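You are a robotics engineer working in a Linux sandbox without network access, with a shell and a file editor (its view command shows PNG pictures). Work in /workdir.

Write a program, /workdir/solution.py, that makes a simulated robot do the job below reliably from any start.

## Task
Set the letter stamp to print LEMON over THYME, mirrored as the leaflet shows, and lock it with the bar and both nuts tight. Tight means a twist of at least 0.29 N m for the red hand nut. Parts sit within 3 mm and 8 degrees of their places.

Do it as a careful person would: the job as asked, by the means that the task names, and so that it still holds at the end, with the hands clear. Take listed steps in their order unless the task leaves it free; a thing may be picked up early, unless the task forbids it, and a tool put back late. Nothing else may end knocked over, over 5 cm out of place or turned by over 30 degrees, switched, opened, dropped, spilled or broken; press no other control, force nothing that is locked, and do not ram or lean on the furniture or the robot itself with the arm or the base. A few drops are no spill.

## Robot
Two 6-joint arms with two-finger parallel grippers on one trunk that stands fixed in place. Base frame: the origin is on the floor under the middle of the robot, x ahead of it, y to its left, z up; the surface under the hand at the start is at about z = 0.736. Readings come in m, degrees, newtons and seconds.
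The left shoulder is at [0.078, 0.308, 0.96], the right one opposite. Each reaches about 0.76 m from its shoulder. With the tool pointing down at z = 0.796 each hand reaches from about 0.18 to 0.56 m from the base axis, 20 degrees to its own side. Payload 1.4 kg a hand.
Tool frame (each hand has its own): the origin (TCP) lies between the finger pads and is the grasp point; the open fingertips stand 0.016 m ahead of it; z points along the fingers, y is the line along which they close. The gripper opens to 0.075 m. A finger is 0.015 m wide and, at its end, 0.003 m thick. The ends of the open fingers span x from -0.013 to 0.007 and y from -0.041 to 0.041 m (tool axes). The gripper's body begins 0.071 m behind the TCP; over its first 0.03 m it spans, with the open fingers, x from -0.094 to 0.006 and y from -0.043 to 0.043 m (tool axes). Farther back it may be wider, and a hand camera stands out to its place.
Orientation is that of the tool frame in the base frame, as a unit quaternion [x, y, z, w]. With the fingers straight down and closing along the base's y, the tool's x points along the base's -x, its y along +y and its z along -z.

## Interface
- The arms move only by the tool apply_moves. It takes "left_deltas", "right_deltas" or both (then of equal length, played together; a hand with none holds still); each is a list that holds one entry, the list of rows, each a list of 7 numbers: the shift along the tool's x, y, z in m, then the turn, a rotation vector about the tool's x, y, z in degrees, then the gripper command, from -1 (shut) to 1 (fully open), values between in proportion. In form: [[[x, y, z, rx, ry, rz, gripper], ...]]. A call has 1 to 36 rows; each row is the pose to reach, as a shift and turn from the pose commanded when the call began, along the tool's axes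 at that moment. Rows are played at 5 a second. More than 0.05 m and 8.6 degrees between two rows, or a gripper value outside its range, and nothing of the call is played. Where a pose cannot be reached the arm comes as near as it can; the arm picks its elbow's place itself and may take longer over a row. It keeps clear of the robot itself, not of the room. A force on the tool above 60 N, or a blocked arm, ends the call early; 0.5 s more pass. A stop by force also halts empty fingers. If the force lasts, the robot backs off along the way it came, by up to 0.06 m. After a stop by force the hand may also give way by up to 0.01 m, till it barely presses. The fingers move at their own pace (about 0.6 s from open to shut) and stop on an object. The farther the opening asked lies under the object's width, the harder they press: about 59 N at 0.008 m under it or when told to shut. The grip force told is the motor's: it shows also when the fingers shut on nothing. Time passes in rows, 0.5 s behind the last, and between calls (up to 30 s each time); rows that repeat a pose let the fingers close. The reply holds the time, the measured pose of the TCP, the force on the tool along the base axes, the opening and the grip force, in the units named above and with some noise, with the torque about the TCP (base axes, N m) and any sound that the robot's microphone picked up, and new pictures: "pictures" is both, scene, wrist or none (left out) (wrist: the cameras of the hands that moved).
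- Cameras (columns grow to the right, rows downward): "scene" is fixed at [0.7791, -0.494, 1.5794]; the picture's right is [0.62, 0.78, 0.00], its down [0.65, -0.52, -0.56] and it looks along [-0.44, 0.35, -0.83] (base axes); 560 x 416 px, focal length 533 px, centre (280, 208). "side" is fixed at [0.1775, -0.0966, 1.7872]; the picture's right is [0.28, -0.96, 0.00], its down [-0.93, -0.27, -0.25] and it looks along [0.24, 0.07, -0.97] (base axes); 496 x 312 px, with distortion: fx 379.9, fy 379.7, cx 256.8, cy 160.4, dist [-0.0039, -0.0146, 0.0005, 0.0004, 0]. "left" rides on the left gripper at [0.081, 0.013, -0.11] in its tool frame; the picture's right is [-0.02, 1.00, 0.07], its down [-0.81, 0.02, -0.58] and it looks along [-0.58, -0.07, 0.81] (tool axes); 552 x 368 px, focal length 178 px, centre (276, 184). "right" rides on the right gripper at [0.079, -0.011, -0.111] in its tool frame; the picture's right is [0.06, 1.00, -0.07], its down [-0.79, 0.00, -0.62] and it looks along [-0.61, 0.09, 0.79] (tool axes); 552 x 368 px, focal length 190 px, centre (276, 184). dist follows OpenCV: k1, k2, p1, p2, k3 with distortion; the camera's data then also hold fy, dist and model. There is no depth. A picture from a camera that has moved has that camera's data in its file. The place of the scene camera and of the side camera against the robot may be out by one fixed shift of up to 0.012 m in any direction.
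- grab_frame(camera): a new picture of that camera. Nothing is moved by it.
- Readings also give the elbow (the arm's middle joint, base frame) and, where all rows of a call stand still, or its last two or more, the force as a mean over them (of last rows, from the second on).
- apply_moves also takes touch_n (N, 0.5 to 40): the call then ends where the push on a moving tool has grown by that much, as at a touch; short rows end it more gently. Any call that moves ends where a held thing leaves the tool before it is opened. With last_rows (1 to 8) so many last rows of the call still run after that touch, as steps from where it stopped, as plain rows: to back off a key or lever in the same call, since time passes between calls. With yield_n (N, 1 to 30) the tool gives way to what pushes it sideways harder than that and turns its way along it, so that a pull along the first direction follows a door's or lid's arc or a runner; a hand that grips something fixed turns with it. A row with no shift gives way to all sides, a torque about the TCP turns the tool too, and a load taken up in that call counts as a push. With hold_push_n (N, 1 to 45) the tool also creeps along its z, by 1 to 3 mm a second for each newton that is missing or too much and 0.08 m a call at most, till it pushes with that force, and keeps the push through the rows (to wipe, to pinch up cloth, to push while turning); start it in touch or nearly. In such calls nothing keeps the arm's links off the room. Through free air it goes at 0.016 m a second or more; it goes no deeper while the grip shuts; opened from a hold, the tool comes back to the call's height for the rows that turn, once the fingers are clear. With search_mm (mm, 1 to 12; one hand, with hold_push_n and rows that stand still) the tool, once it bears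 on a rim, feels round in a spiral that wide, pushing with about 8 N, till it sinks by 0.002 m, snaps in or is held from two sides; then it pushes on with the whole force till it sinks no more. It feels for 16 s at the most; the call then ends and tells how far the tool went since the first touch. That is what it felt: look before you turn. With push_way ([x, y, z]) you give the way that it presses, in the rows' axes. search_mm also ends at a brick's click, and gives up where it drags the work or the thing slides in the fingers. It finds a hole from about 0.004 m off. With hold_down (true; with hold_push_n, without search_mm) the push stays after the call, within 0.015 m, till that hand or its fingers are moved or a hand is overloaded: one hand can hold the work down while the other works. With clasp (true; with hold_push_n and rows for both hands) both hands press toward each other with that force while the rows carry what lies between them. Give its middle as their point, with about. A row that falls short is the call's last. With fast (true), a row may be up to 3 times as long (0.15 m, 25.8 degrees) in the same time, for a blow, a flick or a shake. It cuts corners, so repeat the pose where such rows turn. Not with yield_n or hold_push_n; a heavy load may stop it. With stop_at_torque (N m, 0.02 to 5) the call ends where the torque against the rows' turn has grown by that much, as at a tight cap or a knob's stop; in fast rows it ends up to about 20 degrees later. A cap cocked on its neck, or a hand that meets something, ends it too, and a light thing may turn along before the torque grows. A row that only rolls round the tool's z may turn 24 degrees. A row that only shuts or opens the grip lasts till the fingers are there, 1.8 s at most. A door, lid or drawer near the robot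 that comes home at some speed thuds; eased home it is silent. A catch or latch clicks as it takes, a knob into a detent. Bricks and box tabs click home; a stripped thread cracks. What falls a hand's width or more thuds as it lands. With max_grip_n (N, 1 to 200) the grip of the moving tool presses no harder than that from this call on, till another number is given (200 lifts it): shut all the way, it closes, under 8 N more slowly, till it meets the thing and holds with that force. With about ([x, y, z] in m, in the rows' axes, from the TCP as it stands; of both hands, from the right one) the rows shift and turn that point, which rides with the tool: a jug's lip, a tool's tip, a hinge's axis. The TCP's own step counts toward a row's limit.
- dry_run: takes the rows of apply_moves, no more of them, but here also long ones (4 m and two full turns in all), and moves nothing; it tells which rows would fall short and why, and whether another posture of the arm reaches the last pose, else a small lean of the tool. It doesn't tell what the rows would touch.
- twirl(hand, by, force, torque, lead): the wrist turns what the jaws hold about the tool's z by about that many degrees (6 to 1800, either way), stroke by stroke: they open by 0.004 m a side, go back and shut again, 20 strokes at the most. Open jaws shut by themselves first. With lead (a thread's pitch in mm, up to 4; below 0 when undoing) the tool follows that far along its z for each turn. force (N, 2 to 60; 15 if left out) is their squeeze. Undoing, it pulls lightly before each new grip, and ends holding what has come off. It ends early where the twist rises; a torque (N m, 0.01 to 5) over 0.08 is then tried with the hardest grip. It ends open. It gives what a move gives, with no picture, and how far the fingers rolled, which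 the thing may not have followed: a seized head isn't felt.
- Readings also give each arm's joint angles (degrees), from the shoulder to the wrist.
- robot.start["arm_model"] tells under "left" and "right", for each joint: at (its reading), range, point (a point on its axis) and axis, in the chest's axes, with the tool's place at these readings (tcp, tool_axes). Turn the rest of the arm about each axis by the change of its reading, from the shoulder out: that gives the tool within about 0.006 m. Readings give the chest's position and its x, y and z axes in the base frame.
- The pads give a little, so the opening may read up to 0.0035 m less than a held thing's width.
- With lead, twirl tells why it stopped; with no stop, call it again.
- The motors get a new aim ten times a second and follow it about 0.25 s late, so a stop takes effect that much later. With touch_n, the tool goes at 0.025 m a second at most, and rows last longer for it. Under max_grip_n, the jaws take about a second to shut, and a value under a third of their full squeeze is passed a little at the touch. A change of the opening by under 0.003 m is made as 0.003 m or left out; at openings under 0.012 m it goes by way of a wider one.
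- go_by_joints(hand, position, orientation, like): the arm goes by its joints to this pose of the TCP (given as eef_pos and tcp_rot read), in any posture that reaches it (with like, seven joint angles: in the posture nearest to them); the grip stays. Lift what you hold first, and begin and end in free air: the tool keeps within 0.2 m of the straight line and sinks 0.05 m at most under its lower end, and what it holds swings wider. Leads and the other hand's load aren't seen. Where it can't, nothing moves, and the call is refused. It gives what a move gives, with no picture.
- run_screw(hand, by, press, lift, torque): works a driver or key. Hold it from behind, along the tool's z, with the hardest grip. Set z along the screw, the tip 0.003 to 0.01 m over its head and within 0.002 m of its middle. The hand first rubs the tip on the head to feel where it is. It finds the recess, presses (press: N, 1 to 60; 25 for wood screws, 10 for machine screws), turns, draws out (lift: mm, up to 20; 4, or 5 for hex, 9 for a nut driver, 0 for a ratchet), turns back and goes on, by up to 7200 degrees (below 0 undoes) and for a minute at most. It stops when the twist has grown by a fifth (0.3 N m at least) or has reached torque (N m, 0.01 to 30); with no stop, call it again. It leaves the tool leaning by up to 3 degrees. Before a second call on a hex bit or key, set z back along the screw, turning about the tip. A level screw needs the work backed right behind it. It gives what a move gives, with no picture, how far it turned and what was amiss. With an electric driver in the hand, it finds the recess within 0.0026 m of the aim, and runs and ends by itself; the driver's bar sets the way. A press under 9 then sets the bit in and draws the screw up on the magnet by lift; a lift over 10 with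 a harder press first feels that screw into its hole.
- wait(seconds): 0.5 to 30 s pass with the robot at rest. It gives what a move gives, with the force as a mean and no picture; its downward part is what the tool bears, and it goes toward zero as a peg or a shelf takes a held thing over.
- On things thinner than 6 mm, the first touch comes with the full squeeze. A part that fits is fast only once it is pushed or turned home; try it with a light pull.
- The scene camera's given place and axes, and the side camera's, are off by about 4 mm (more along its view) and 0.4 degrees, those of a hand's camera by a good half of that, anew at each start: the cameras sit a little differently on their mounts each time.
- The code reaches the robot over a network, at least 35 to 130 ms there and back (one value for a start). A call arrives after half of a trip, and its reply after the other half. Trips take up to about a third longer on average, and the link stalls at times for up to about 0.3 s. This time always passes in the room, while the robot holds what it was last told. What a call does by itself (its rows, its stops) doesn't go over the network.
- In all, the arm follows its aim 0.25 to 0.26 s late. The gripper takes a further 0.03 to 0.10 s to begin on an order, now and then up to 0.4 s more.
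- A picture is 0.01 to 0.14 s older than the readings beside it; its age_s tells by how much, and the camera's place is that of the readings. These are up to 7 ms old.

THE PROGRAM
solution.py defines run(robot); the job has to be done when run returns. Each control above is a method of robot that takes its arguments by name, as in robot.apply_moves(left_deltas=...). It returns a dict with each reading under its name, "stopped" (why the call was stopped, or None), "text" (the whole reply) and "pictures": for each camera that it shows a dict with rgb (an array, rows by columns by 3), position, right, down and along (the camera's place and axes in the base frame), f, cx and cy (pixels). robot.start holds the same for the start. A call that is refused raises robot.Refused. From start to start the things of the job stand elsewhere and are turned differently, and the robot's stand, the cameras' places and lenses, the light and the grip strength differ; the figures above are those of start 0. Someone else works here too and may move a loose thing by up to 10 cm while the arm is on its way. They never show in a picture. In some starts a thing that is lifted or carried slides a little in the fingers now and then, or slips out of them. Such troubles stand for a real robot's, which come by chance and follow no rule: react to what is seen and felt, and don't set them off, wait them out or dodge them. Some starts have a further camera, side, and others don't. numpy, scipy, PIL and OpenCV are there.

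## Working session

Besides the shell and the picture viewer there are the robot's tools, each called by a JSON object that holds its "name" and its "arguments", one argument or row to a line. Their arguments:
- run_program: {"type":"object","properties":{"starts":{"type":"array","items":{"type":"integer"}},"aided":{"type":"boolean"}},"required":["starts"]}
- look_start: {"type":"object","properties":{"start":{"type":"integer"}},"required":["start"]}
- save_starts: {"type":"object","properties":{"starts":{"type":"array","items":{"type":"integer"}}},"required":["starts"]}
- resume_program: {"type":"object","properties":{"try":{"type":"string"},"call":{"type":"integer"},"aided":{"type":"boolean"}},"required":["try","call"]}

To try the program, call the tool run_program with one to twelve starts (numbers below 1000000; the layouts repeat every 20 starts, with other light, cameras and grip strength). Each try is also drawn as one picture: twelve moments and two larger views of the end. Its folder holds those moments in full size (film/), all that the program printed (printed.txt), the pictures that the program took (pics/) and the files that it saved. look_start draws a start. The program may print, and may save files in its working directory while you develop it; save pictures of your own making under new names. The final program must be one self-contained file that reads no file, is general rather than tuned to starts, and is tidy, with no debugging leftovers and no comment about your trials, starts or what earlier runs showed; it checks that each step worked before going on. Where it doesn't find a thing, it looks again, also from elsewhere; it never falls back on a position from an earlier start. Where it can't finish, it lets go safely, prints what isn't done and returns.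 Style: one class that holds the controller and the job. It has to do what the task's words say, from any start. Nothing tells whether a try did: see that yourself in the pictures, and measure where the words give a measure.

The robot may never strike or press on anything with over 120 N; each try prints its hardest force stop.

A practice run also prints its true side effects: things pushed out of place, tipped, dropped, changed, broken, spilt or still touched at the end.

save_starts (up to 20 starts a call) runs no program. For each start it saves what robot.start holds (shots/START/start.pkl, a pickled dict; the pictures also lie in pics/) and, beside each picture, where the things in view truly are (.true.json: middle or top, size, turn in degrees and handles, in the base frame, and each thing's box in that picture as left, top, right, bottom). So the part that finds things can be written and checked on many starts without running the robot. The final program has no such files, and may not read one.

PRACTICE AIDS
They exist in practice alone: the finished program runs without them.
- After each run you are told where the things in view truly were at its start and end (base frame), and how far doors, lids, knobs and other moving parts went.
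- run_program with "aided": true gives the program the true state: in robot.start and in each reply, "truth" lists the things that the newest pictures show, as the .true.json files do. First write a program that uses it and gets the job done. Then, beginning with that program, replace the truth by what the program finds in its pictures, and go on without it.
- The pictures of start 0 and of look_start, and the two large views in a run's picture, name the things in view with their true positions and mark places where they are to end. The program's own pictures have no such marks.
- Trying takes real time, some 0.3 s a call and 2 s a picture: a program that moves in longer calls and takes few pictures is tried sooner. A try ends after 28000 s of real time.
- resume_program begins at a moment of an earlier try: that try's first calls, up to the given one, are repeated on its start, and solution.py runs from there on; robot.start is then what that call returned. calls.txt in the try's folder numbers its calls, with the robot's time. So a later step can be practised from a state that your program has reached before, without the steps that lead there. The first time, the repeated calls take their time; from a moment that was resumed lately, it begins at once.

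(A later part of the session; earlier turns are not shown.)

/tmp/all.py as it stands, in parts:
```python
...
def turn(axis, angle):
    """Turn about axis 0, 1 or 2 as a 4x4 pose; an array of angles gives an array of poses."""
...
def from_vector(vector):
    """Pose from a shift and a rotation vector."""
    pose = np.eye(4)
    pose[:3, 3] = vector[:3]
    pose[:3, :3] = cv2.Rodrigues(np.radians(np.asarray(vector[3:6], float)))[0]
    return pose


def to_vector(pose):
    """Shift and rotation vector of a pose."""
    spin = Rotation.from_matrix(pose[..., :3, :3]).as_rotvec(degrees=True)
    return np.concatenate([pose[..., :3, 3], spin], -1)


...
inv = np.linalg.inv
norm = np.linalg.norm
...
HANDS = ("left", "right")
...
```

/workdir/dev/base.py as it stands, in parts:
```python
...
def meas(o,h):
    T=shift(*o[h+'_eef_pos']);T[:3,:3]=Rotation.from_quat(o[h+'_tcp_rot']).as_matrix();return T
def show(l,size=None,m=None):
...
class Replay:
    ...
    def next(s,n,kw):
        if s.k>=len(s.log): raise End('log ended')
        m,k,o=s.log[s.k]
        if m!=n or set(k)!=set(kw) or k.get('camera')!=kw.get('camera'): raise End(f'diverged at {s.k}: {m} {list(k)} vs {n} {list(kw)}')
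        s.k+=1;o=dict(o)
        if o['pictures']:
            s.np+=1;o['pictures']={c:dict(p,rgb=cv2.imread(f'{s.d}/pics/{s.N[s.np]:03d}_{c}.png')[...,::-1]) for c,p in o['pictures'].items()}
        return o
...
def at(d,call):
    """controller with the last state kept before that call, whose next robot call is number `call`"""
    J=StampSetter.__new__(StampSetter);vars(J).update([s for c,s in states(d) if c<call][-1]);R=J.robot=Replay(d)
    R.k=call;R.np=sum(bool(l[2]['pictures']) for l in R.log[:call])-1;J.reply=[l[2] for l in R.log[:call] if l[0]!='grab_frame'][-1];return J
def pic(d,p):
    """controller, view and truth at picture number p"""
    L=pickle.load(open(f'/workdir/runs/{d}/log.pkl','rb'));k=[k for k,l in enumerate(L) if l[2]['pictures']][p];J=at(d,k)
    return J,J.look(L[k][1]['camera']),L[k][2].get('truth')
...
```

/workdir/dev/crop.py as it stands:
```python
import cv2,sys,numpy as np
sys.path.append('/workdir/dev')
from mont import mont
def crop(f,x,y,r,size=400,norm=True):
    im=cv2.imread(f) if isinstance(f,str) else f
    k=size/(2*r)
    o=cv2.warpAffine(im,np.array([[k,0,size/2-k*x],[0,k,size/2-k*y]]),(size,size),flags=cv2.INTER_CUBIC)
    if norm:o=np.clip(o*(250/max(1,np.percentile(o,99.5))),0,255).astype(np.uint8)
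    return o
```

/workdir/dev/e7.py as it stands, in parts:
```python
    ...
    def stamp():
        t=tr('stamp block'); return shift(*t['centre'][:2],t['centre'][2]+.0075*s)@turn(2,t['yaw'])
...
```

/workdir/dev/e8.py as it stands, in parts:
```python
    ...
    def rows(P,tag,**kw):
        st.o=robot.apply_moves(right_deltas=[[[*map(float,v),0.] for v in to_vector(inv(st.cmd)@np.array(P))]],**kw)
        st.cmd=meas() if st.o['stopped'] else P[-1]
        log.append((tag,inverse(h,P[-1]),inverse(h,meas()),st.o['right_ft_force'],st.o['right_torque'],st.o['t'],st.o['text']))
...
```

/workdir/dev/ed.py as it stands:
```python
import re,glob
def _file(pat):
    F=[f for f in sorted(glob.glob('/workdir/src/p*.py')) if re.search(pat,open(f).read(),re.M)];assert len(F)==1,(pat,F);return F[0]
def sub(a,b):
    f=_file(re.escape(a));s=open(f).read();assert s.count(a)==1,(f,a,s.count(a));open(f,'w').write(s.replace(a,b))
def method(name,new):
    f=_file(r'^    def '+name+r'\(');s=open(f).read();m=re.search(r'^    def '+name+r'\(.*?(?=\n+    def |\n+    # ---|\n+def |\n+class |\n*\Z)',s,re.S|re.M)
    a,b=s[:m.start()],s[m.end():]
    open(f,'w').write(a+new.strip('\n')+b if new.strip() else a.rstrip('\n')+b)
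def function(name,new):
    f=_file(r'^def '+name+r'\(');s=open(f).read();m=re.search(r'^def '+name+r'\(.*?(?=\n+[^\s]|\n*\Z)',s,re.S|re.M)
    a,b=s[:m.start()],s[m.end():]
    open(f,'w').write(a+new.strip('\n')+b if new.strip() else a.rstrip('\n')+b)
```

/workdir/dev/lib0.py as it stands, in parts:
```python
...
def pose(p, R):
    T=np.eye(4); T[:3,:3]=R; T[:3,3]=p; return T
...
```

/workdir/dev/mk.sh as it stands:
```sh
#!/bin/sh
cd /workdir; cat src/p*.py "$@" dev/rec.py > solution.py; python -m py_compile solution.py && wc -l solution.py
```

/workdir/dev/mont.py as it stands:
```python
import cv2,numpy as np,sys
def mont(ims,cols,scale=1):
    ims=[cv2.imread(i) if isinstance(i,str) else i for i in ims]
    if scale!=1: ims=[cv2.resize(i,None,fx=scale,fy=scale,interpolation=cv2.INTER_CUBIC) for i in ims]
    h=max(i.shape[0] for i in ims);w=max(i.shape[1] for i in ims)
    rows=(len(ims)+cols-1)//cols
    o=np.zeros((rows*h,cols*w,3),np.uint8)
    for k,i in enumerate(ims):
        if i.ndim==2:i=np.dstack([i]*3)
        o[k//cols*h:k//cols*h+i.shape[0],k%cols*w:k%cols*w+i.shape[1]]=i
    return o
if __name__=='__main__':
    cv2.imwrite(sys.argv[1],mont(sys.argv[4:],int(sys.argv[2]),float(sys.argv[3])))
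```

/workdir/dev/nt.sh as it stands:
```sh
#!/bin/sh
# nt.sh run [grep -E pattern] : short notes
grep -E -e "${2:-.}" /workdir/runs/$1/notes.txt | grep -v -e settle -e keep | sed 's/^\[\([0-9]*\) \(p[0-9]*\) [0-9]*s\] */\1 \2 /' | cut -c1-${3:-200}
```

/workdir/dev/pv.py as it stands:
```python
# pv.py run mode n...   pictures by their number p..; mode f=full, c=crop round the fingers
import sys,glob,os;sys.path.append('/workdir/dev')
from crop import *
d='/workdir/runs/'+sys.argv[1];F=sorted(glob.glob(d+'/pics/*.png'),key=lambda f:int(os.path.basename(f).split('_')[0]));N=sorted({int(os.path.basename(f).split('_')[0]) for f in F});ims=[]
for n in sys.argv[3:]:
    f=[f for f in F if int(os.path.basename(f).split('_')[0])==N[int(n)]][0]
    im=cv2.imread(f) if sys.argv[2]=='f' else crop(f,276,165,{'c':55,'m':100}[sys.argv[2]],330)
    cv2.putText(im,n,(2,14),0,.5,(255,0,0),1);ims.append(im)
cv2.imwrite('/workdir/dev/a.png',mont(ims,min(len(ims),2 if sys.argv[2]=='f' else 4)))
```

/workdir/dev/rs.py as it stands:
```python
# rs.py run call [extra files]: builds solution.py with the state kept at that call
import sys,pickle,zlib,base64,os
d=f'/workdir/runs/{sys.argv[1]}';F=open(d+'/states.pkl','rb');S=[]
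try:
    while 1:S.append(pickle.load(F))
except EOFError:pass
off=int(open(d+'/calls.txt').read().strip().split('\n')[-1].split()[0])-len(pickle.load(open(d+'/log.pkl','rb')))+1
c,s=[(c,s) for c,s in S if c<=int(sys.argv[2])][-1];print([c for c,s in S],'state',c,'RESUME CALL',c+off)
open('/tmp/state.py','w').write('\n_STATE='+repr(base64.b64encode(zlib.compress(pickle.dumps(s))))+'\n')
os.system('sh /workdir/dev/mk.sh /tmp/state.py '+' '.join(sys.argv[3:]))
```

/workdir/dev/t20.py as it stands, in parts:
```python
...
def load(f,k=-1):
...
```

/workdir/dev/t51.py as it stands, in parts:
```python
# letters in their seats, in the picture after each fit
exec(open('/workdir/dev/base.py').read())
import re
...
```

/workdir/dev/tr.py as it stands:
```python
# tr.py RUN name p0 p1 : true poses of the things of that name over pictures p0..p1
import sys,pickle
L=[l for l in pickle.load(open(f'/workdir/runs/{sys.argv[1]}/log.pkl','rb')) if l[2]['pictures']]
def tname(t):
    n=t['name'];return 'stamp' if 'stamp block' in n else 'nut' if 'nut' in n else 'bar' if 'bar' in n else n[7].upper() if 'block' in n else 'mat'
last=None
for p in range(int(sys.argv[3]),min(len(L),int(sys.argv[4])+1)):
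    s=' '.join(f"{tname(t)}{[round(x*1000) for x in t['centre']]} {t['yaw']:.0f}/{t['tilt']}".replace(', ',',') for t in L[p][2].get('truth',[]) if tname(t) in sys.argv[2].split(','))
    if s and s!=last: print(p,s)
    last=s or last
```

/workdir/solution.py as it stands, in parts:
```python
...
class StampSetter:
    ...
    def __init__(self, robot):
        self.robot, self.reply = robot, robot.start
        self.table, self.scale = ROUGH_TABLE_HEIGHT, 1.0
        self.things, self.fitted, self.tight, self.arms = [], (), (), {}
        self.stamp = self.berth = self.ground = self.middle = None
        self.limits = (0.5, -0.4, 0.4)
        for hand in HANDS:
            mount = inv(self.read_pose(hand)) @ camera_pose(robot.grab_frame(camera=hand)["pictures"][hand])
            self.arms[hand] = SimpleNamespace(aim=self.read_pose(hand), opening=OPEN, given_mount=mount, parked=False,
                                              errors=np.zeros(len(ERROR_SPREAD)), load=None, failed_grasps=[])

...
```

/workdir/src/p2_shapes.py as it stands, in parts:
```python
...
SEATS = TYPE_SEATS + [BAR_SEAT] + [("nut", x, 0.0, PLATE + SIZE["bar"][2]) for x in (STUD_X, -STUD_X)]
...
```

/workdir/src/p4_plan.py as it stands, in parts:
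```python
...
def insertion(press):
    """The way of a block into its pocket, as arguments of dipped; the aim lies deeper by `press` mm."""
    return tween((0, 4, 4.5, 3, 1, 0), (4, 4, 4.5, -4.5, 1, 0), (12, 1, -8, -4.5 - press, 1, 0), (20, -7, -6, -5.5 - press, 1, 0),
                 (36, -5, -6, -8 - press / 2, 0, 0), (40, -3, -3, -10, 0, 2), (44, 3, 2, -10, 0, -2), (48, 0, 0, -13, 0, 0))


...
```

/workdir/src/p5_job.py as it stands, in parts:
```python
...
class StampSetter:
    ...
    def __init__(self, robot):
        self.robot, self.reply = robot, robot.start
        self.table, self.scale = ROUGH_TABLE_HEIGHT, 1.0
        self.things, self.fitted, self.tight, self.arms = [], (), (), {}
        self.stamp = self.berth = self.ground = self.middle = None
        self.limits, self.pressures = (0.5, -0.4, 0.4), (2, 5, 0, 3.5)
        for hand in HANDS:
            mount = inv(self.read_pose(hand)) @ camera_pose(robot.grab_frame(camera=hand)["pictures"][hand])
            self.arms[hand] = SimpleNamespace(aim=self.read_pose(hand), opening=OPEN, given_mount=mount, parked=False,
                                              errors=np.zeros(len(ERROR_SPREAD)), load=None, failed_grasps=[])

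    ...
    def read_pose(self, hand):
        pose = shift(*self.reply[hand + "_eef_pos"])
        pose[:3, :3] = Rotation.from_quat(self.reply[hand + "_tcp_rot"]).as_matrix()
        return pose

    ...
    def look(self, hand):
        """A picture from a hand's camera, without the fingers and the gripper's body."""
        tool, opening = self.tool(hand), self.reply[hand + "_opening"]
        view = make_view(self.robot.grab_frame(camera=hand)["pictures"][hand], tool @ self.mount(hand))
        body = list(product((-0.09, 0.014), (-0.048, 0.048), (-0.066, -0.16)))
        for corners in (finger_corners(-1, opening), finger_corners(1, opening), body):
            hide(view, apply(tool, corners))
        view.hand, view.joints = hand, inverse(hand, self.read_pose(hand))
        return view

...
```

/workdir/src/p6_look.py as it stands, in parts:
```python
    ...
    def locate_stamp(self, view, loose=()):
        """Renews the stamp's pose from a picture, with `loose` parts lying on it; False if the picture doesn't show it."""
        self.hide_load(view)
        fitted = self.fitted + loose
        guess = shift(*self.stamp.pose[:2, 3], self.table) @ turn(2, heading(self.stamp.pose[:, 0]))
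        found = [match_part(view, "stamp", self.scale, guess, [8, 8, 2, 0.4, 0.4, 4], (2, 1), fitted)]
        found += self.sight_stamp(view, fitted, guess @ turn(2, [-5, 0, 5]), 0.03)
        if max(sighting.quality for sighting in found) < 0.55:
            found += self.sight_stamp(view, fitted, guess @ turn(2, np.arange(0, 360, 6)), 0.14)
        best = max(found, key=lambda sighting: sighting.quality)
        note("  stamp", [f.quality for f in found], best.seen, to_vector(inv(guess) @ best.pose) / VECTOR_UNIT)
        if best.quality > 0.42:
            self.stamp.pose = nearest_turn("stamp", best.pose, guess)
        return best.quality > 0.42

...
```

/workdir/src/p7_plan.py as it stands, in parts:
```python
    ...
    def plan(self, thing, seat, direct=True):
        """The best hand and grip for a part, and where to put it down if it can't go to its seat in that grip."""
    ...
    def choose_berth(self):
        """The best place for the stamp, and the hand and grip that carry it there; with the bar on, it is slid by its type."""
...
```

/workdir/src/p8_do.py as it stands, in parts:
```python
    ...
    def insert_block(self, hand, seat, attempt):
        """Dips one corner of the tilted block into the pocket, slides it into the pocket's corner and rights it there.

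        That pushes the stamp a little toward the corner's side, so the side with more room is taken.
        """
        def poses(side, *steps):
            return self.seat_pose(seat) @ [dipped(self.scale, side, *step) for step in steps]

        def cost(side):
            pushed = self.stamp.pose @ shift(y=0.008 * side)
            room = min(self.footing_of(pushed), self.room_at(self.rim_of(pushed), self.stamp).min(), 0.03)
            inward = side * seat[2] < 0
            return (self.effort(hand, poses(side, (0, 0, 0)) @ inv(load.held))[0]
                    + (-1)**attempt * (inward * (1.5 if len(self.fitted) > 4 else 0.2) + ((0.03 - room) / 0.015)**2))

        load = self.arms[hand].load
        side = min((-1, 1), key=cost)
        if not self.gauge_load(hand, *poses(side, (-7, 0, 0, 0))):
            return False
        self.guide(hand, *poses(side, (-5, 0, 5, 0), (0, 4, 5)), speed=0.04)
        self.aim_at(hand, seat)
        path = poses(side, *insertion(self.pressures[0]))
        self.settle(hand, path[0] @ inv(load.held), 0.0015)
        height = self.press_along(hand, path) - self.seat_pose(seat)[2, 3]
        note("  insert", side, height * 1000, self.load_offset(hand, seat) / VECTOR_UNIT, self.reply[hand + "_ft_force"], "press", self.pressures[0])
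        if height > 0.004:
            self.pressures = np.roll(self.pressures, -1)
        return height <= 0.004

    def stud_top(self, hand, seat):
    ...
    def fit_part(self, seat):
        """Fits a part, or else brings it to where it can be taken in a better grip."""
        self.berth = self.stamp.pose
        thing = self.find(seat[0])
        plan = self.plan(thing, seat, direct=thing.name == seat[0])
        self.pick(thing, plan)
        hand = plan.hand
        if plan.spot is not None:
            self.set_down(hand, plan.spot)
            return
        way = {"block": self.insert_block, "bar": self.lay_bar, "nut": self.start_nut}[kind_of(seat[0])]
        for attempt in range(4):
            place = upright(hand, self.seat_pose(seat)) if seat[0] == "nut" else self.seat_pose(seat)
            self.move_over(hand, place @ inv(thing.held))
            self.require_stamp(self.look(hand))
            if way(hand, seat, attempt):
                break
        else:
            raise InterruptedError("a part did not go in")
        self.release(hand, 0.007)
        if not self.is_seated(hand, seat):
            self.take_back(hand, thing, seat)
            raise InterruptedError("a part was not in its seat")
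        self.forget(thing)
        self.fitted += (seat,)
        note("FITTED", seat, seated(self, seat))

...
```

```bash
cd /workdir; cat > /tmp/e.py <<'EOF'
exec(open('/workdir/dev/ed.py').read())
sub('''        self.limits, self.pressures = (0.5, -0.4, 0.4), (2, 5, 0, 3.5)
''','''        self.limits = (0.5, -0.4, 0.4)
''')
sub('insertion(self.pressures[0])','insertion((3.5, 2, 5, 3.5, 0.5)[attempt])')
sub('''"press", self.pressures[0])
        if height > 0.004:
            self.pressures = np.roll(self.pressures, -1)
        return height <= 0.004
''','''"attempt", attempt)
        return height < 0.004
''')
sub('for attempt in range(4):','for attempt in range(5):')
EOF
python /tmp/e.py; sed -i "s/print(\[c for c,s in S\],'state'/print('state'/" dev/rs.py; sh dev/nt.sh 032_start3 "plan bar" | head -1; python dev/rs.py 032_start3 915
```

```text
871 p249 plan bar right cost 5.36 take 0 grip 31 slack 0 tilt 0.04 [0.4 -0.34]
2047 solution.py
state 911 RESUME CALL 911
```

{"name": "resume_program", "arguments": {
  "try": "032_start3",
  "call": 911,
  "aided": true
}}

```text
start 3: the program ran to its end; ended at 1529 s after 49 calls; force stops 0; side effects: none; picture: runs/037_start3/film.png
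truly, at the start (base frame, m): letter stamp block middle [0.527, -0.191, 0.756], turned -171.0 degrees; letter l block middle [0.352, 0.088, 0.748], turned 137.0 degrees; letter e block middle [0.413, -0.288, 0.748], turned -35.0 degrees; letter m block middle [0.358, -0.432, 0.748], turned 26.0 degrees; letter o block middle [0.415, 0.087, 0.75], turned 91.0 degrees; letter n block middle [0.509, -0.02, 0.748], turned 70.0 degrees; letter t block middle [0.364, 0.178, 0.748], turned -14.0 degrees; letter h block middle [0.654, -0.128, 0.748], turned 113.0 degrees; letter y block middle [0.421, -0.078, 0.748], turned 179.0 degrees; letter m block middle [0.699, -0.344, 0.748], turned 153.0 degrees; letter e block middle [0.526, -0.062, 0.748], turned 39.0 degrees; brass lock bar middle [0.369, -0.078, 0.736], turned -85.0 degrees; red hand nut middle [0.696, 0.133, 0.738], turned 168.0 degrees; red hand nut middle [0.316, -0.054, 0.738], turned 106.0 degrees; letter a block middle [0.468, 0.101, 0.752], turned -91.0 degrees; short type mat middle [0.536, -0.345, 0.734], turned -86.0 degrees
truly, at the end (base frame, m): letter stamp block middle [0.582, -0.164, 0.756], turned -170.0 degrees; letter l block middle [0.611, -0.143, 0.772], turned 10.0 degrees; letter e block middle [0.595, -0.145, 0.772], turned 10.0 degrees; letter m block middle [0.56, -0.186, 0.771], turned 10.0 degrees; letter o block middle [0.563, -0.151, 0.772], turned 10.0 degrees; letter n block middle [0.547, -0.154, 0.772], turned 10.0 degrees; letter t block middle [0.617, -0.175, 0.772], turned 11.0 degrees; letter h block middle [0.6, -0.172, 0.77], turned 10.0 degrees; letter y block middle [0.585, -0.177, 0.77], turned 10.0 degrees; letter m block middle [0.578, -0.148, 0.772], turned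 10.0 degrees; letter e block middle [0.537, -0.197, 0.78], turned 8.0 degrees; brass lock bar middle [0.397, -0.4, 0.736], turned 118.0 degrees; red hand nut middle [0.696, 0.133, 0.738], turned 168.0 degrees; red hand nut middle [0.316, -0.054, 0.738], turned 106.0 degrees; short type mat middle [0.536, -0.345, 0.734], turned -86.0 degrees; letter a block middle [0.468, 0.101, 0.752], turned -91.0 degrees
Not done, as the stamp is not in view: bar, nut, nut
```

```bash
cd /workdir; sh dev/nt.sh 037_start3 . 125 | grep -v -E "stamp|touch|confirm|near|load" | head -90
```

```text
2 p2 plan bar right cost 1.36 take 1.3 grip 59 slack 0 tilt 13.66 direct
16 p5 grip 15.4 15.75 53.9 [-0.5 0 0.85]
27 p11 spot 0.37
32 p14 spot 0.21
49 p17 cpu 10.23
```

```bash
cd /workdir; python dev/tr.py 037_start3 stamp 0 20 | head; python dev/tr.py 032_start3 stamp 170 260 | awk 'NR%4==1' | head -20; sh dev/nt.sh 037_start3 "stamp" 120; python dev/pv.py 037_start3 f 7 8 9 12
```

```text
0 stamp[582,-164,756] -170/0
170 stamp[512,-175,756] -173/0
210 stamp[505,-181,756] -175/0
238 stamp[567,-171,756] -173/0
20 p7 stamp [0] 0.52 [-1.3 -3.3 3.9 -0.8 0.28 -2.1]
22 p8 stamp [0] 0.7 [-3.8 4.8 5.5 0.82 0.73 -0.53]
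24 p9 stamp [0] 0.71 [-0.22 -0.08 3 -0.82 0.56 2.3]
26 p10 stamp [0] 1 [-2.3 -0.57 9 -1 0.72 0.65]
29 p12 stamp [0] 0.88 [-0.8 -3.7 2.8 -1.6 -0.05 -0.6]
31 p13 stamp [0] 0.71 [1.1 6.1 4.3 1.3 -0.53 0.06]
34 p15 stamp [0] 0.67 [0.9 1 2.5 1.2 -0.67 -3.3]
34 p15 GAVE UP the stamp is not in view
```

View /workdir/dev/a.png

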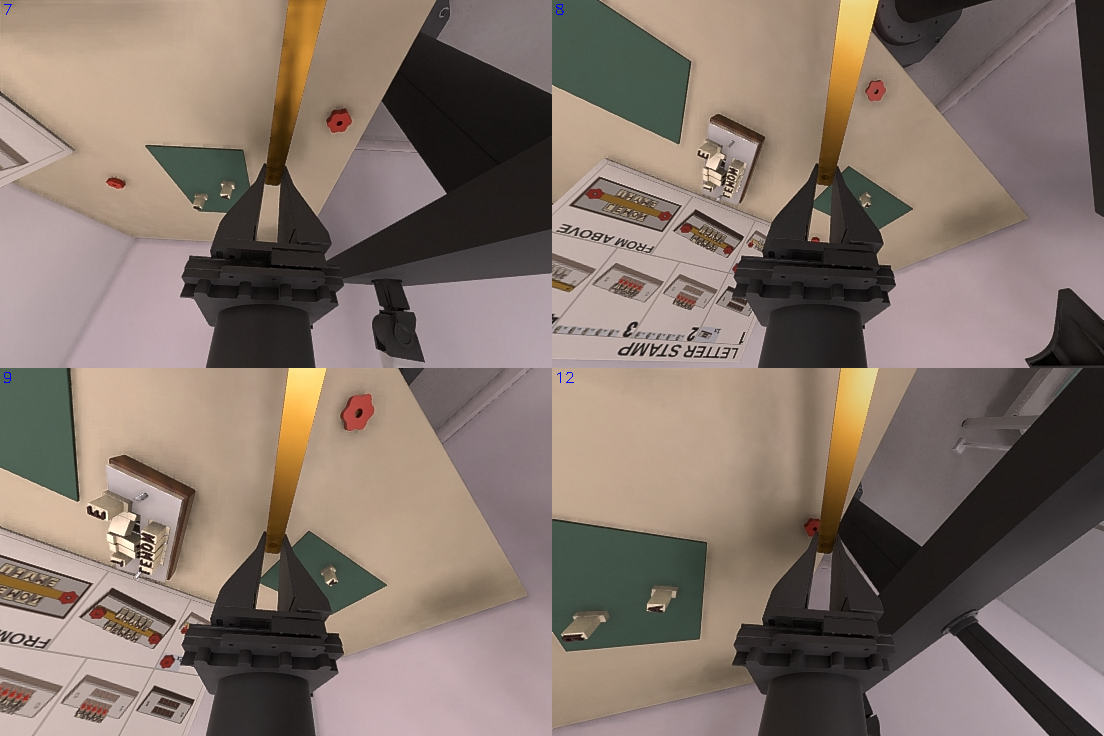

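```bash
cd /workdir; cat > /tmp/e.py <<'EOF'
exec(open('/workdir/dev/ed.py').read())
sub('np.arange(0, 360, 6)), 0.14)','np.arange(0, 360, 6)), 0.25)')
EOF
python /tmp/e.py; cat > dev/mock.py <<'EOF'
exec(open('/workdir/dev/base.py').read())
def spy(*a): return ''
class Mock:
    class Refused(Exception): pass
    def __init__(s,J,o): s.J=J;s.o=o;s.r=dict(J.reply);s.aim={h:J.arms[h].aim for h in HANDS};s.w=0.025;s.n=0;s.rows=0
    def grab_frame(s,camera): return dict(s.o,pictures={camera:list(s.o['pictures'].values())[0]})
    def apply_moves(s,fast=False,**kw):
        h=[h for h in HANDS if h+'_deltas' in kw][0];rows=np.array(kw[h+'_deltas'][0]);P=np.array([np.eye(4)]+[from_vector(r) for r in rows]);st=to_vector(inv(P[:-1])@P[1:])
        k=3 if fast else 1
        if norm(st[:,:3],axis=1).max()>.05*k or norm(st[:,3:],axis=1).max()>8.6*k: print('TOO LONG',st[norm(st[:,3:],axis=1).argmax()])
        s.aim[h]=s.aim[h]@P[-1];s.n+=1;s.rows+=len(rows)
        s.r={**s.r,h+'_eef_pos':s.aim[h][:3,3],h+'_tcp_rot':Rotation.from_matrix(s.aim[h][:3,:3]).as_quat(),h+'_opening':max(s.w,(rows[-1,6]+1)/2*.075),'stopped':None,'text':''}
        return s.r
def mock(d,p):
    L=pickle.load(open(f'/workdir/runs/{d}/log.pkl','rb'));k=[k for k,l in enumerate(L) if l[2]['pictures']][p];J=at(d,k);o=J.robot.grab_frame(camera=L[k][1]['camera'])
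    for h in HANDS: J.arms[h].aim=J.read_pose(h)
    J.robot=Mock(J,o);return J
def attempt(J,f,*a):
    n,r,t=J.robot.n,J.robot.rows,time.time()
    try: out=getattr(J,f)(*a)
    except (InterruptedError,RuntimeError) as e: out=repr(e)
    print(f,out,'calls',J.robot.n-n,'rows',J.robot.rows-r,round(time.time()-t,1))
EOF
cat > /tmp/t.py <<'EOF'
exec(open('/workdir/dev/mock.py').read())
QUIET=True
J=mock('032_start1',182);h='left'
attempt(J,'is_seated',h,SEATS[-2])
J.locate_stamp=lambda *a:True;J.confirm=lambda *a:1
attempt(J,'rub_home',h);attempt(J,'tighten',SEATS[-2])
nut=[t for t in J.things if t.name=='nut'][0];plan=J.plan(nut,SEATS[-2]);attempt(J,'pick',nut,plan);J.gauge_load=lambda *a:True
attempt(J,'start_nut',plan.hand,SEATS[-2],0);attempt(J,'recover')
J.stamp.pose=J.stamp.pose@turn(2,80);p=J.choose_berth();J.robot.w=p.width;attempt(J,'move_stamp',p)
EOF
python /tmp/t.py; sh dev/mk.sh
```

```text
is_seated True calls 0 rows 0 1.1
rub_home False calls 20 rows 204 0.1
tighten InterruptedError('the nut did not tighten') calls 135 rows 1515 0.3
pick None calls 14 rows 58 0.2
start_nut True calls 7 rows 38 0.0
recover InterruptedError('the place was not free') calls 2 rows 11 0.4
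move_stamp InterruptedError('the place was not free') calls 4 rows 27 0.1
2045 solution.py
```

{"name": "run_program", "arguments": {
  "starts": [8,9,10,11,12,13,14,15],
  "aided": true
}}

```text
start 8: the program ran to its end; ended at 1774 s after 1069 calls; force stops 0; side effects: none; picture: runs/038_start8/film.png
truly, at the start (base frame, m): letter stamp block middle [0.498, -0.089, 0.764], turned -81.0 degrees; letter l block middle [0.58, -0.216, 0.755], turned 131.0 degrees; letter e block middle [0.383, -0.356, 0.755], turned 160.0 degrees; letter m block middle [0.41, -0.019, 0.755], turned -153.0 degrees; letter o block middle [0.637, 0.232, 0.755], turned 2.0 degrees; letter n block middle [0.334, 0.033, 0.755], turned -86.0 degrees; letter t block middle [0.612, -0.182, 0.755], turned 26.0 degrees; letter h block middle [0.35, -0.24, 0.755], turned 47.0 degrees; letter y block middle [0.431, 0.246, 0.759], turned 107.0 degrees; letter m block middle [0.6, -0.073, 0.755], turned -138.0 degrees; letter e block middle [0.54, -0.424, 0.759], turned 54.0 degrees; brass lock bar middle [0.402, -0.136, 0.742], turned -101.0 degrees; red hand nut middle [0.326, -0.132, 0.745], turned -38.0 degrees; red hand nut middle [0.469, -0.229, 0.745], turned 126.0 degrees; letter a block middle [0.474, 0.122, 0.759], turned -92.0 degrees; long type mat middle [0.508, 0.149, 0.74], turned -87.0 degrees
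truly, at the end (base frame, m): letter stamp block middle [0.376, -0.095, 0.764], turned -87.0 degrees; letter l block middle [0.357, -0.061, 0.78], turned 93.0 degrees; letter e block middle [0.358, -0.079, 0.78], turned 93.0 degrees; letter m block middle [0.394, -0.111, 0.78], turned 93.0 degrees; letter o block middle [0.358, -0.113, 0.78], turned 92.0 degrees; letter n block middle [0.36, -0.13, 0.78], turned 93.0 degrees; letter t block middle [0.392, -0.06, 0.78], turned 93.0 degrees; letter h block middle [0.393, -0.077, 0.78], turned -87.0 degrees; letter y block middle [0.393, -0.094, 0.78], turned 93.0 degrees; letter m block middle [0.358, -0.096, 0.78], turned 92.0 degrees; letter e block middle [0.395, -0.129, 0.78], turned 93.0 degrees; brass lock bar middle [0.376, -0.095, 0.775], turned -87.0 degrees; red hand nut middle [0.372, -0.02, 0.786], turned -83.0 degrees; red hand nut middle [0.379, -0.169, 0.786], turned -160.0 degrees; short type mat middle [0.562, -0.355, 0.74], turned -95.0 degrees; letter a block middle [0.474, 0.122, 0.759], turned -92.0 degrees

start 9: the program ran to its end; ended at 1493 s after 773 calls; force stops 0; side effects: the hand isn't clear of ls block; picture: runs/038_start9/film.png
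truly, at the start (base frame, m): letter stamp block middle [0.55, 0.04, 0.761], turned 175.0 degrees; letter l block middle [0.484, 0.15, 0.757], turned -157.0 degrees; letter e block middle [0.385, 0.284, 0.753], turned 111.0 degrees; letter m block middle [0.6, 0.332, 0.757], turned -157.0 degrees; letter o block middle [0.701, 0.312, 0.753], turned -37.0 degrees; letter n block middle [0.354, -0.188, 0.753], turned 44.0 degrees; letter t block middle [0.394, -0.329, 0.753], turned -67.0 degrees; letter h block middle [0.399, 0.084, 0.753], turned -8.0 degrees; letter y block middle [0.535, -0.155, 0.757], turned 106.0 degrees; letter m block middle [0.473, -0.192, 0.756], turned 67.0 degrees; letter e block middle [0.549, 0.388, 0.753], turned 111.0 degrees; brass lock bar middle [0.406, -0.073, 0.74], turned -88.0 degrees; red hand nut middle [0.561, -0.055, 0.742], turned -8.0 degrees; red hand nut middle [0.425, -0.269, 0.742], turned -96.0 degrees; short type mat middle [0.559, -0.216, 0.737], turned -82.0 degrees; letter a block middle [0.512, 0.208, 0.757], turned -90.0 degrees
truly, at the end (base frame, m): letter stamp block middle [0.443, 0.001, 0.761], turned -124.0 degrees; letter l block middle [0.447, 0.041, 0.778], turned 56.0 degrees; letter e block middle [0.437, 0.026, 0.778], turned 56.0 degrees; letter m block middle [0.428, 0.012, 0.778], turned 56.0 degrees; letter o block middle [0.418, -0.003, 0.778], turned -124.0 degrees; letter n block middle [0.408, -0.018, 0.778], turned 56.0 degrees; letter t block middle [0.477, 0.021, 0.778], turned 56.0 degrees; letter h block middle [0.467, 0.006, 0.778], turned 56.0 degrees; letter y block middle [0.458, -0.008, 0.778], turned 56.0 degrees; letter m block middle [0.448, -0.023, 0.778], turned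 57.0 degrees; letter e block middle [0.438, -0.038, 0.778], turned 56.0 degrees; brass lock bar middle [0.442, 0.002, 0.774], turned 56.0 degrees; red hand nut middle [0.485, 0.065, 0.785], turned 17.0 degrees; red hand nut middle [0.4, -0.062, 0.791], turned -84.0 degrees; letter a block middle [0.512, 0.208, 0.757], turned -90.0 degrees; long type mat middle [0.544, 0.236, 0.737], turned -84.0 degrees
Not done, as there were too many setbacks: nut

start 10: the program ran to its end; ended at 2380 s after 1441 calls; force stops 0; side effects: none; picture: runs/038_start10/film.png
truly, at the start (base frame, m): letter stamp block middle [0.463, -0.113, 0.766], turned -171.0 degrees; letter l block middle [0.298, -0.069, 0.758], turned -124.0 degrees; letter e block middle [0.338, -0.262, 0.758], turned -7.0 degrees; letter m block middle [0.297, -0.191, 0.758], turned 76.0 degrees; letter o block middle [0.502, -0.019, 0.758], turned 86.0 degrees; letter n block middle [0.281, 0.099, 0.758], turned -37.0 degrees; letter t block middle [0.282, 0.151, 0.758], turned -94.0 degrees; letter h block middle [0.551, 0.001, 0.758], turned -55.0 degrees; letter y block middle [0.402, -0.021, 0.758], turned -175.0 degrees; letter m block middle [0.546, 0.122, 0.758], turned -121.0 degrees; letter e block middle [0.286, -0.135, 0.758], turned -174.0 degrees; brass lock bar middle [0.322, 0.064, 0.746], turned -96.0 degrees; red hand nut middle [0.454, 0.048, 0.749], turned 124.0 degrees; red hand nut middle [0.451, -0.389, 0.749], turned 24.0 degrees; letter a block middle [0.406, 0.185, 0.762], turned -92.0 degrees; long type mat middle [0.44, 0.212, 0.744], turned -87.0 degrees
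truly, at the end (base frame, m): letter stamp block middle [0.383, -0.041, 0.766], turned 107.0 degrees; letter l block middle [0.408, -0.067, 0.782], turned -72.0 degrees; letter e block middle [0.403, -0.052, 0.782], turned -73.0 degrees; letter m block middle [0.398, -0.036, 0.782], turned -73.0 degrees; letter o block middle [0.393, -0.021, 0.782], turned 107.0 degrees; letter n block middle [0.388, -0.005, 0.782], turned -73.0 degrees; letter t block middle [0.376, -0.077, 0.782], turned -73.0 degrees; letter h block middle [0.371, -0.062, 0.782], turned -73.0 degrees; letter y block middle [0.366, -0.046, 0.782], turned -73.0 degrees; letter m block middle [0.361, -0.031, 0.782], turned -73.0 degrees; letter e block middle [0.357, -0.016, 0.782], turned -73.0 degrees; brass lock bar middle [0.382, -0.042, 0.777], turned 108.0 degrees; red hand nut middle [0.403, -0.108, 0.788], turned 113.0 degrees; red hand nut middle [0.362, 0.026, 0.788], turned -79.0 degrees; letter a block middle [0.406, 0.185, 0.762], turned -92.0 degrees; letter r block middle [0.473, 0.239, 0.762], turned -85.0 degrees

start 11: the program ran to its end; ended at 1960 s after 1284 calls; force stops 0; side effects: none; picture: runs/038_start11/film.png
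truly, at the start (base frame, m): letter stamp block middle [0.462, -0.186, 0.767], turned 139.0 degrees; letter l block middle [0.343, -0.402, 0.759], turned -63.0 degrees; letter e block middle [0.474, -0.553, 0.759], turned 70.0 degrees; letter m block middle [0.618, -0.069, 0.759], turned 156.0 degrees; letter o block middle [0.555, 0.161, 0.763], turned -127.0 degrees; letter n block middle [0.316, 0.176, 0.759], turned 18.0 degrees; letter t block middle [0.525, 0.011, 0.763], turned -120.0 degrees; letter h block middle [0.334, -0.229, 0.759], turned -170.0 degrees; letter y block middle [0.577, -0.114, 0.759], turned 26.0 degrees; letter m block middle [0.702, -0.313, 0.759], turned 93.0 degrees; letter e block middle [0.631, 0.183, 0.759], turned 168.0 degrees; brass lock bar middle [0.323, -0.117, 0.747], turned -87.0 degrees; red hand nut middle [0.366, 0.038, 0.749], turned -56.0 degrees; red hand nut middle [0.585, -0.271, 0.749], turned -151.0 degrees; letter a block middle [0.466, 0.076, 0.763], turned -99.0 degrees; short type mat middle [0.477, -0.375, 0.745], turned -93.0 degrees
truly, at the end (base frame, m): letter stamp block middle [0.383, -0.099, 0.767], turned 91.0 degrees; letter l block middle [0.399, -0.13, 0.782], turned -90.0 degrees; letter e block middle [0.399, -0.114, 0.782], turned -89.0 degrees; letter m block middle [0.398, -0.099, 0.782], turned -89.0 degrees; letter o block middle [0.399, -0.084, 0.782], turned 91.0 degrees; letter n block middle [0.399, -0.068, 0.782], turned -90.0 degrees; letter t block middle [0.367, -0.131, 0.782], turned -90.0 degrees; letter h block middle [0.366, -0.115, 0.782], turned -89.0 degrees; letter y block middle [0.366, -0.099, 0.782], turned -89.0 degrees; letter m block middle [0.366, -0.084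, 0.782], turned -89.0 degrees; letter e block middle [0.366, -0.068, 0.782], turned -89.0 degrees; brass lock bar middle [0.382, -0.099, 0.777], turned -90.0 degrees; red hand nut middle [0.383, -0.167, 0.787], turned -116.0 degrees; red hand nut middle [0.605, -0.258, 0.756], turned -75.0 degrees; short type mat middle [0.477, -0.375, 0.745], turned -93.0 degrees; letter a block middle [0.466, 0.076, 0.763], turned -99.0 degrees
Not done, as no nut was found: nut

start 12: the program ran to its end; ended at 2352 s after 1525 calls; force stops 0; side effects: none; picture: runs/038_start12/film.png
truly, at the start (base frame, m): letter stamp block middle [0.522, 0.033, 0.766], turned 89.0 degrees; letter l block middle [0.673, -0.286, 0.757], turned -25.0 degrees; letter e block middle [0.455, 0.234, 0.761], turned 90.0 degrees; letter m block middle [0.323, 0.094, 0.757], turned -145.0 degrees; letter o block middle [0.527, -0.265, 0.761], turned 66.0 degrees; letter n block middle [0.447, 0.406, 0.761], turned 67.0 degrees; letter t block middle [0.428, -0.195, 0.757], turned -113.0 degrees; letter h block middle [0.673, -0.105, 0.757], turned 173.0 degrees; letter y block middle [0.669, 0.076, 0.757], turned -170.0 degrees; letter m block middle [0.316, 0.319, 0.757], turned 106.0 degrees; letter e block middle [0.445, 0.129, 0.757], turned 120.0 degrees; brass lock bar middle [0.385, -0.016, 0.745], turned -111.0 degrees; red hand nut middle [0.355, 0.226, 0.747], turned -162.0 degrees; red hand nut middle [0.673, 0.012, 0.747], turned -75.0 degrees; letter a block middle [0.474, 0.3, 0.761], turned -88.0 degrees; long type mat middle [0.505, 0.329, 0.743], turned -83.0 degrees
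truly, at the end (base frame, m): letter stamp block middle [0.388, -0.016, 0.766], turned 113.0 degrees; letter l block middle [0.417, -0.04, 0.782], turned -67.0 degrees; letter e block middle [0.359, 0.008, 0.782], turned -67.0 degrees; letter m block middle [0.404, -0.009, 0.782], turned -67.0 degrees; letter o block middle [0.397, 0.007, 0.782], turned 113.0 degrees; letter n block middle [0.391, 0.022, 0.782], turned -67.0 degrees; letter t block middle [0.385, -0.053, 0.782], turned -67.0 degrees; letter h block middle [0.379, -0.037, 0.782], turned -67.0 degrees; letter y block middle [0.373, -0.023, 0.782], turned -66.0 degrees; letter m block middle [0.366, -0.007, 0.782], turned -67.0 degrees; letter e block middle [0.411, -0.024, 0.782], turned -66.0 degrees; brass lock bar middle [0.389, -0.016, 0.777], turned 113.0 degrees; red hand nut middle [0.417, -0.082, 0.788], turned -134.0 degrees; red hand nut middle [0.359, 0.051, 0.788], turned 99.0 degrees; letter a block middle [0.474, 0.3, 0.761], turned -88.0 degrees; long type mat middle [0.505, 0.329, 0.743], turned -83.0 degrees

start 13: the program ran to its end; ended at 1173 s after 739 calls; force stops 0; side effects: none; picture: runs/038_start13/film.png
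truly, at the start (base frame, m): letter stamp block middle [0.522, 0.056, 0.762], turned 85.0 degrees; letter l block middle [0.665, 0.403, 0.754], turned 26.0 degrees; letter e block middle [0.404, -0.15, 0.754], turned 21.0 degrees; letter m block middle [0.605, -0.007, 0.754], turned -166.0 degrees; letter o block middle [0.355, 0.064, 0.754], turned -43.0 degrees; letter n block middle [0.433, 0.053, 0.754], turned 86.0 degrees; letter t block middle [0.404, -0.089, 0.754], turned 132.0 degrees; letter h block middle [0.661, 0.303, 0.754], turned 113.0 degrees; letter y block middle [0.668, -0.115, 0.754], turned 149.0 degrees; letter m block middle [0.359, -0.059, 0.754], turned -82.0 degrees; letter e block middle [0.366, 0.344, 0.754], turned -39.0 degrees; brass lock bar middle [0.408, 0.105, 0.741], turned -87.0 degrees; red hand nut middle [0.638, 0.136, 0.743], turned -77.0 degrees; red hand nut middle [0.338, 0.019, 0.743], turned 20.0 degrees; letter a block middle [0.501, 0.275, 0.758], turned -93.0 degrees; long type mat middle [0.535, 0.302, 0.738], turned -88.0 degrees
truly, at the end (base frame, m): letter stamp block middle [0.448, 0.053, 0.762], turned 69.0 degrees; letter l block middle [0.453, 0.014, 0.779], turned -111.0 degrees; letter e block middle [0.459, 0.031, 0.779], turned -111.0 degrees; letter m block middle [0.438, 0.076, 0.779], turned -111.0 degrees; letter o block middle [0.471, 0.063, 0.779], turned -111.0 degrees; letter n block middle [0.478, 0.079, 0.779], turned -111.0 degrees; letter t block middle [0.419, 0.027, 0.779], turned -111.0 degrees; letter h block middle [0.425, 0.044, 0.779], turned -111.0 degrees; letter y block middle [0.432, 0.06, 0.779], turned -112.0 degrees; letter m block middle [0.465, 0.047, 0.779], turned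 -111.0 degrees; letter e block middle [0.445, 0.092, 0.779], turned -112.0 degrees; brass lock bar middle [0.442, 0.531, 0.741], turned -1.0 degrees; red hand nut middle [0.638, 0.136, 0.743], turned -77.0 degrees; red hand nut middle [0.338, 0.019, 0.743], turned 20.0 degrees; letter a block middle [0.501, 0.275, 0.758], turned -93.0 degrees; long type mat middle [0.535, 0.302, 0.738], turned -88.0 degrees
Not done, as the bar is out of reach: bar, nut, nut

start 14: the program ran to its end; ended at 742 s after 392 calls; force stops 0; side effects: none; picture: runs/038_start14/film.png
truly, at the start (base frame, m): letter stamp block middle [0.549, -0.13, 0.759], turned -162.0 degrees; letter l block middle [0.657, 0.257, 0.742], turned 34.0 degrees; letter e block middle [0.397, -0.046, 0.751], turned -103.0 degrees; letter m block middle [0.332, -0.021, 0.751], turned 55.0 degrees; letter o block middle [0.503, 0.027, 0.751], turned -62.0 degrees; letter n block middle [0.361, -0.255, 0.751], turned 147.0 degrees; letter t block middle [0.444, 0.191, 0.751], turned 85.0 degrees; letter h block middle [0.37, 0.148, 0.751], turned 18.0 degrees; letter y block middle [0.428, 0.001, 0.751], turned 90.0 degrees; letter m block middle [0.381, -0.349, 0.751], turned 99.0 degrees; letter e block middle [0.447, -0.268, 0.751], turned 86.0 degrees; brass lock bar middle [0.428, -0.163, 0.739], turned -77.0 degrees; red hand nut middle [0.433, 0.054, 0.742], turned 138.0 degrees; red hand nut middle [0.377, -0.172, 0.742], turned -95.0 degrees; short type mat middle [0.558, -0.346, 0.738], turned -87.0 degrees
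truly, at the end (base frame, m): letter stamp block middle [0.549, -0.13, 0.759], turned -162.0 degrees; letter l block middle [0.657, 0.257, 0.742], turned 34.0 degrees; letter e block middle [0.397, -0.046, 0.751], turned -103.0 degrees; letter m block middle [0.332, -0.021, 0.751], turned 55.0 degrees; letter o block middle [0.503, 0.027, 0.751], turned -62.0 degrees; letter n block middle [0.361, -0.255, 0.751], turned 147.0 degrees; letter t block middle [0.444, 0.191, 0.751], turned 85.0 degrees; letter h block middle [0.37, 0.148, 0.751], turned 18.0 degrees; letter y block middle [0.428, 0.001, 0.751], turned 90.0 degrees; letter m block middle [0.381, -0.349, 0.751], turned 99.0 degrees; letter e block middle [0.447, -0.268, 0.751], turned 86.0 degrees; brass lock bar middle [0.428, -0.163, 0.739], turned -77.0 degrees; red hand nut middle [0.433, 0.054, 0.742], turned 138.0 degrees; red hand nut middle [0.377, -0.172, 0.742], turned -95.0 degrees; short type mat middle [0.558, -0.346, 0.738], turned -87.0 degrees; letter a block middle [0.535, 0.146, 0.755], turned -92.0 degrees
Not done, as no L was found: L, E, M, O, N, T, H, Y, M, E, bar, nut, nut

start 15: the program ran to its end; ended at 1659 s after 1005 calls; force stops 0; side effects: none; picture: runs/038_start15/film.png
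truly, at the start (base frame, m): letter stamp block middle [0.489, -0.044, 0.761], turned 114.0 degrees; letter l block middle [0.399, 0.25, 0.753], turned 168.0 degrees; letter e block middle [0.609, -0.032, 0.753], turned 38.0 degrees; letter m block middle [0.607, -0.186, 0.753], turned -142.0 degrees; letter o block middle [0.553, 0.286, 0.757], turned -105.0 degrees; letter n block middle [0.416, -0.219, 0.753], turned 123.0 degrees; letter t block middle [0.516, 0.233, 0.757], turned 118.0 degrees; letter h block middle [0.397, 0.161, 0.753], turned -153.0 degrees; letter y block middle [0.404, -0.126, 0.753], turned -158.0 degrees; letter m block middle [0.342, -0.11, 0.753], turned -150.0 degrees; letter e block middle [0.361, 0.121, 0.753], turned 11.0 degrees; brass lock bar middle [0.396, 0.05, 0.741], turned -101.0 degrees; red hand nut middle [0.448, 0.258, 0.744], turned 48.0 degrees; red hand nut middle [0.323, -0.385, 0.744], turned 178.0 degrees; short type mat middle [0.516, -0.285, 0.74], turned -95.0 degrees; letter a block middle [0.54, 0.194, 0.757], turned -110.0 degrees
truly, at the end (base frame, m): letter stamp block middle [0.401, 0.01, 0.761], turned 71.0 degrees; letter l block middle [0.396, 0.045, 0.776], turned 71.0 degrees; letter e block middle [0.391, 0.031, 0.776], turned 71.0 degrees; letter m block middle [0.412, -0.01, 0.776], turned 72.0 degrees; letter o block middle [0.381, 0.001, 0.776], turned -109.0 degrees; letter n block middle [0.376, -0.014, 0.776], turned -109.0 degrees; letter t block middle [0.427, 0.035, 0.776], turned 71.0 degrees; letter h block middle [0.422, 0.02, 0.776], turned 71.0 degrees; letter y block middle [0.417, 0.005, 0.776], turned 71.0 degrees; letter m block middle [0.386, 0.016, 0.776], turned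 71.0 degrees; letter e block middle [0.407, -0.024, 0.776], turned 71.0 degrees; brass lock bar middle [0.402, 0.01, 0.772], turned 71.0 degrees; red hand nut middle [0.423, 0.075, 0.782], turned -127.0 degrees; red hand nut middle [0.379, -0.054, 0.782], turned 121.0 degrees; short type mat middle [0.516, -0.285, 0.74], turned -95.0 degrees; letter a block middle [0.54, 0.194, 0.757], turned -110.0 degrees
```

```bash
cd /workdir && ls runs | tail -12 && cat dev/su.sh && cat dev/nt.sh && cat dev/nr.sh && wc -l src/*
```

```text
034_start7
035_start7
036_start3
037_start3
038_start10
038_start11
038_start12
038_start13
038_start14
038_start15
038_start8
038_start9
#!/bin/sh
# su.sh run... : compact summary
for r in "$@"; do echo "== $r"; sh /workdir/dev/nt.sh $r "SETB|FITTED|TIGHT|berth|plan|DROP|GAVE|Error" 150 | grep -v -E "FITTED.*[ -]0\.[0-9]\] yaw -?([0-3]|17[789]|180) tilt [01]$" | grep -v -E "plan .* cost [0-2](\.[0-9]*)? .*direct" | sed 's/ slack 0//; s/ cost / /; s/ tilt \([0-9]*\)\.[0-9]*/ t\1/' | cut -c1-125; done
#!/bin/sh
# nt.sh run [grep -E pattern] : short notes
grep -E -e "${2:-.}" /workdir/runs/$1/notes.txt | grep -v -e settle -e keep | sed 's/^\[\([0-9]*\) \(p[0-9]*\) [0-9]*s\] */\1 \2 /' | cut -c1-${3:-200}
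#!/bin/sh
# nr.sh run from to [exclude regex] [width]: notes between two calls
sh /workdir/dev/nt.sh $1 . ${5:-170} | awk -v a=$2 -v b=$3 '$1>=a && $1<=b' | grep -v -E "${4:-zzzz}"
   108 src/p1_geom.py
   123 src/p2_shapes.py
   377 src/p3_vision.py
   202 src/p4_plan.py
   201 src/p5_job.py
   322 src/p6_look.py
   193 src/p7_plan.py
   461 src/p8_do.py
  1987 total
```

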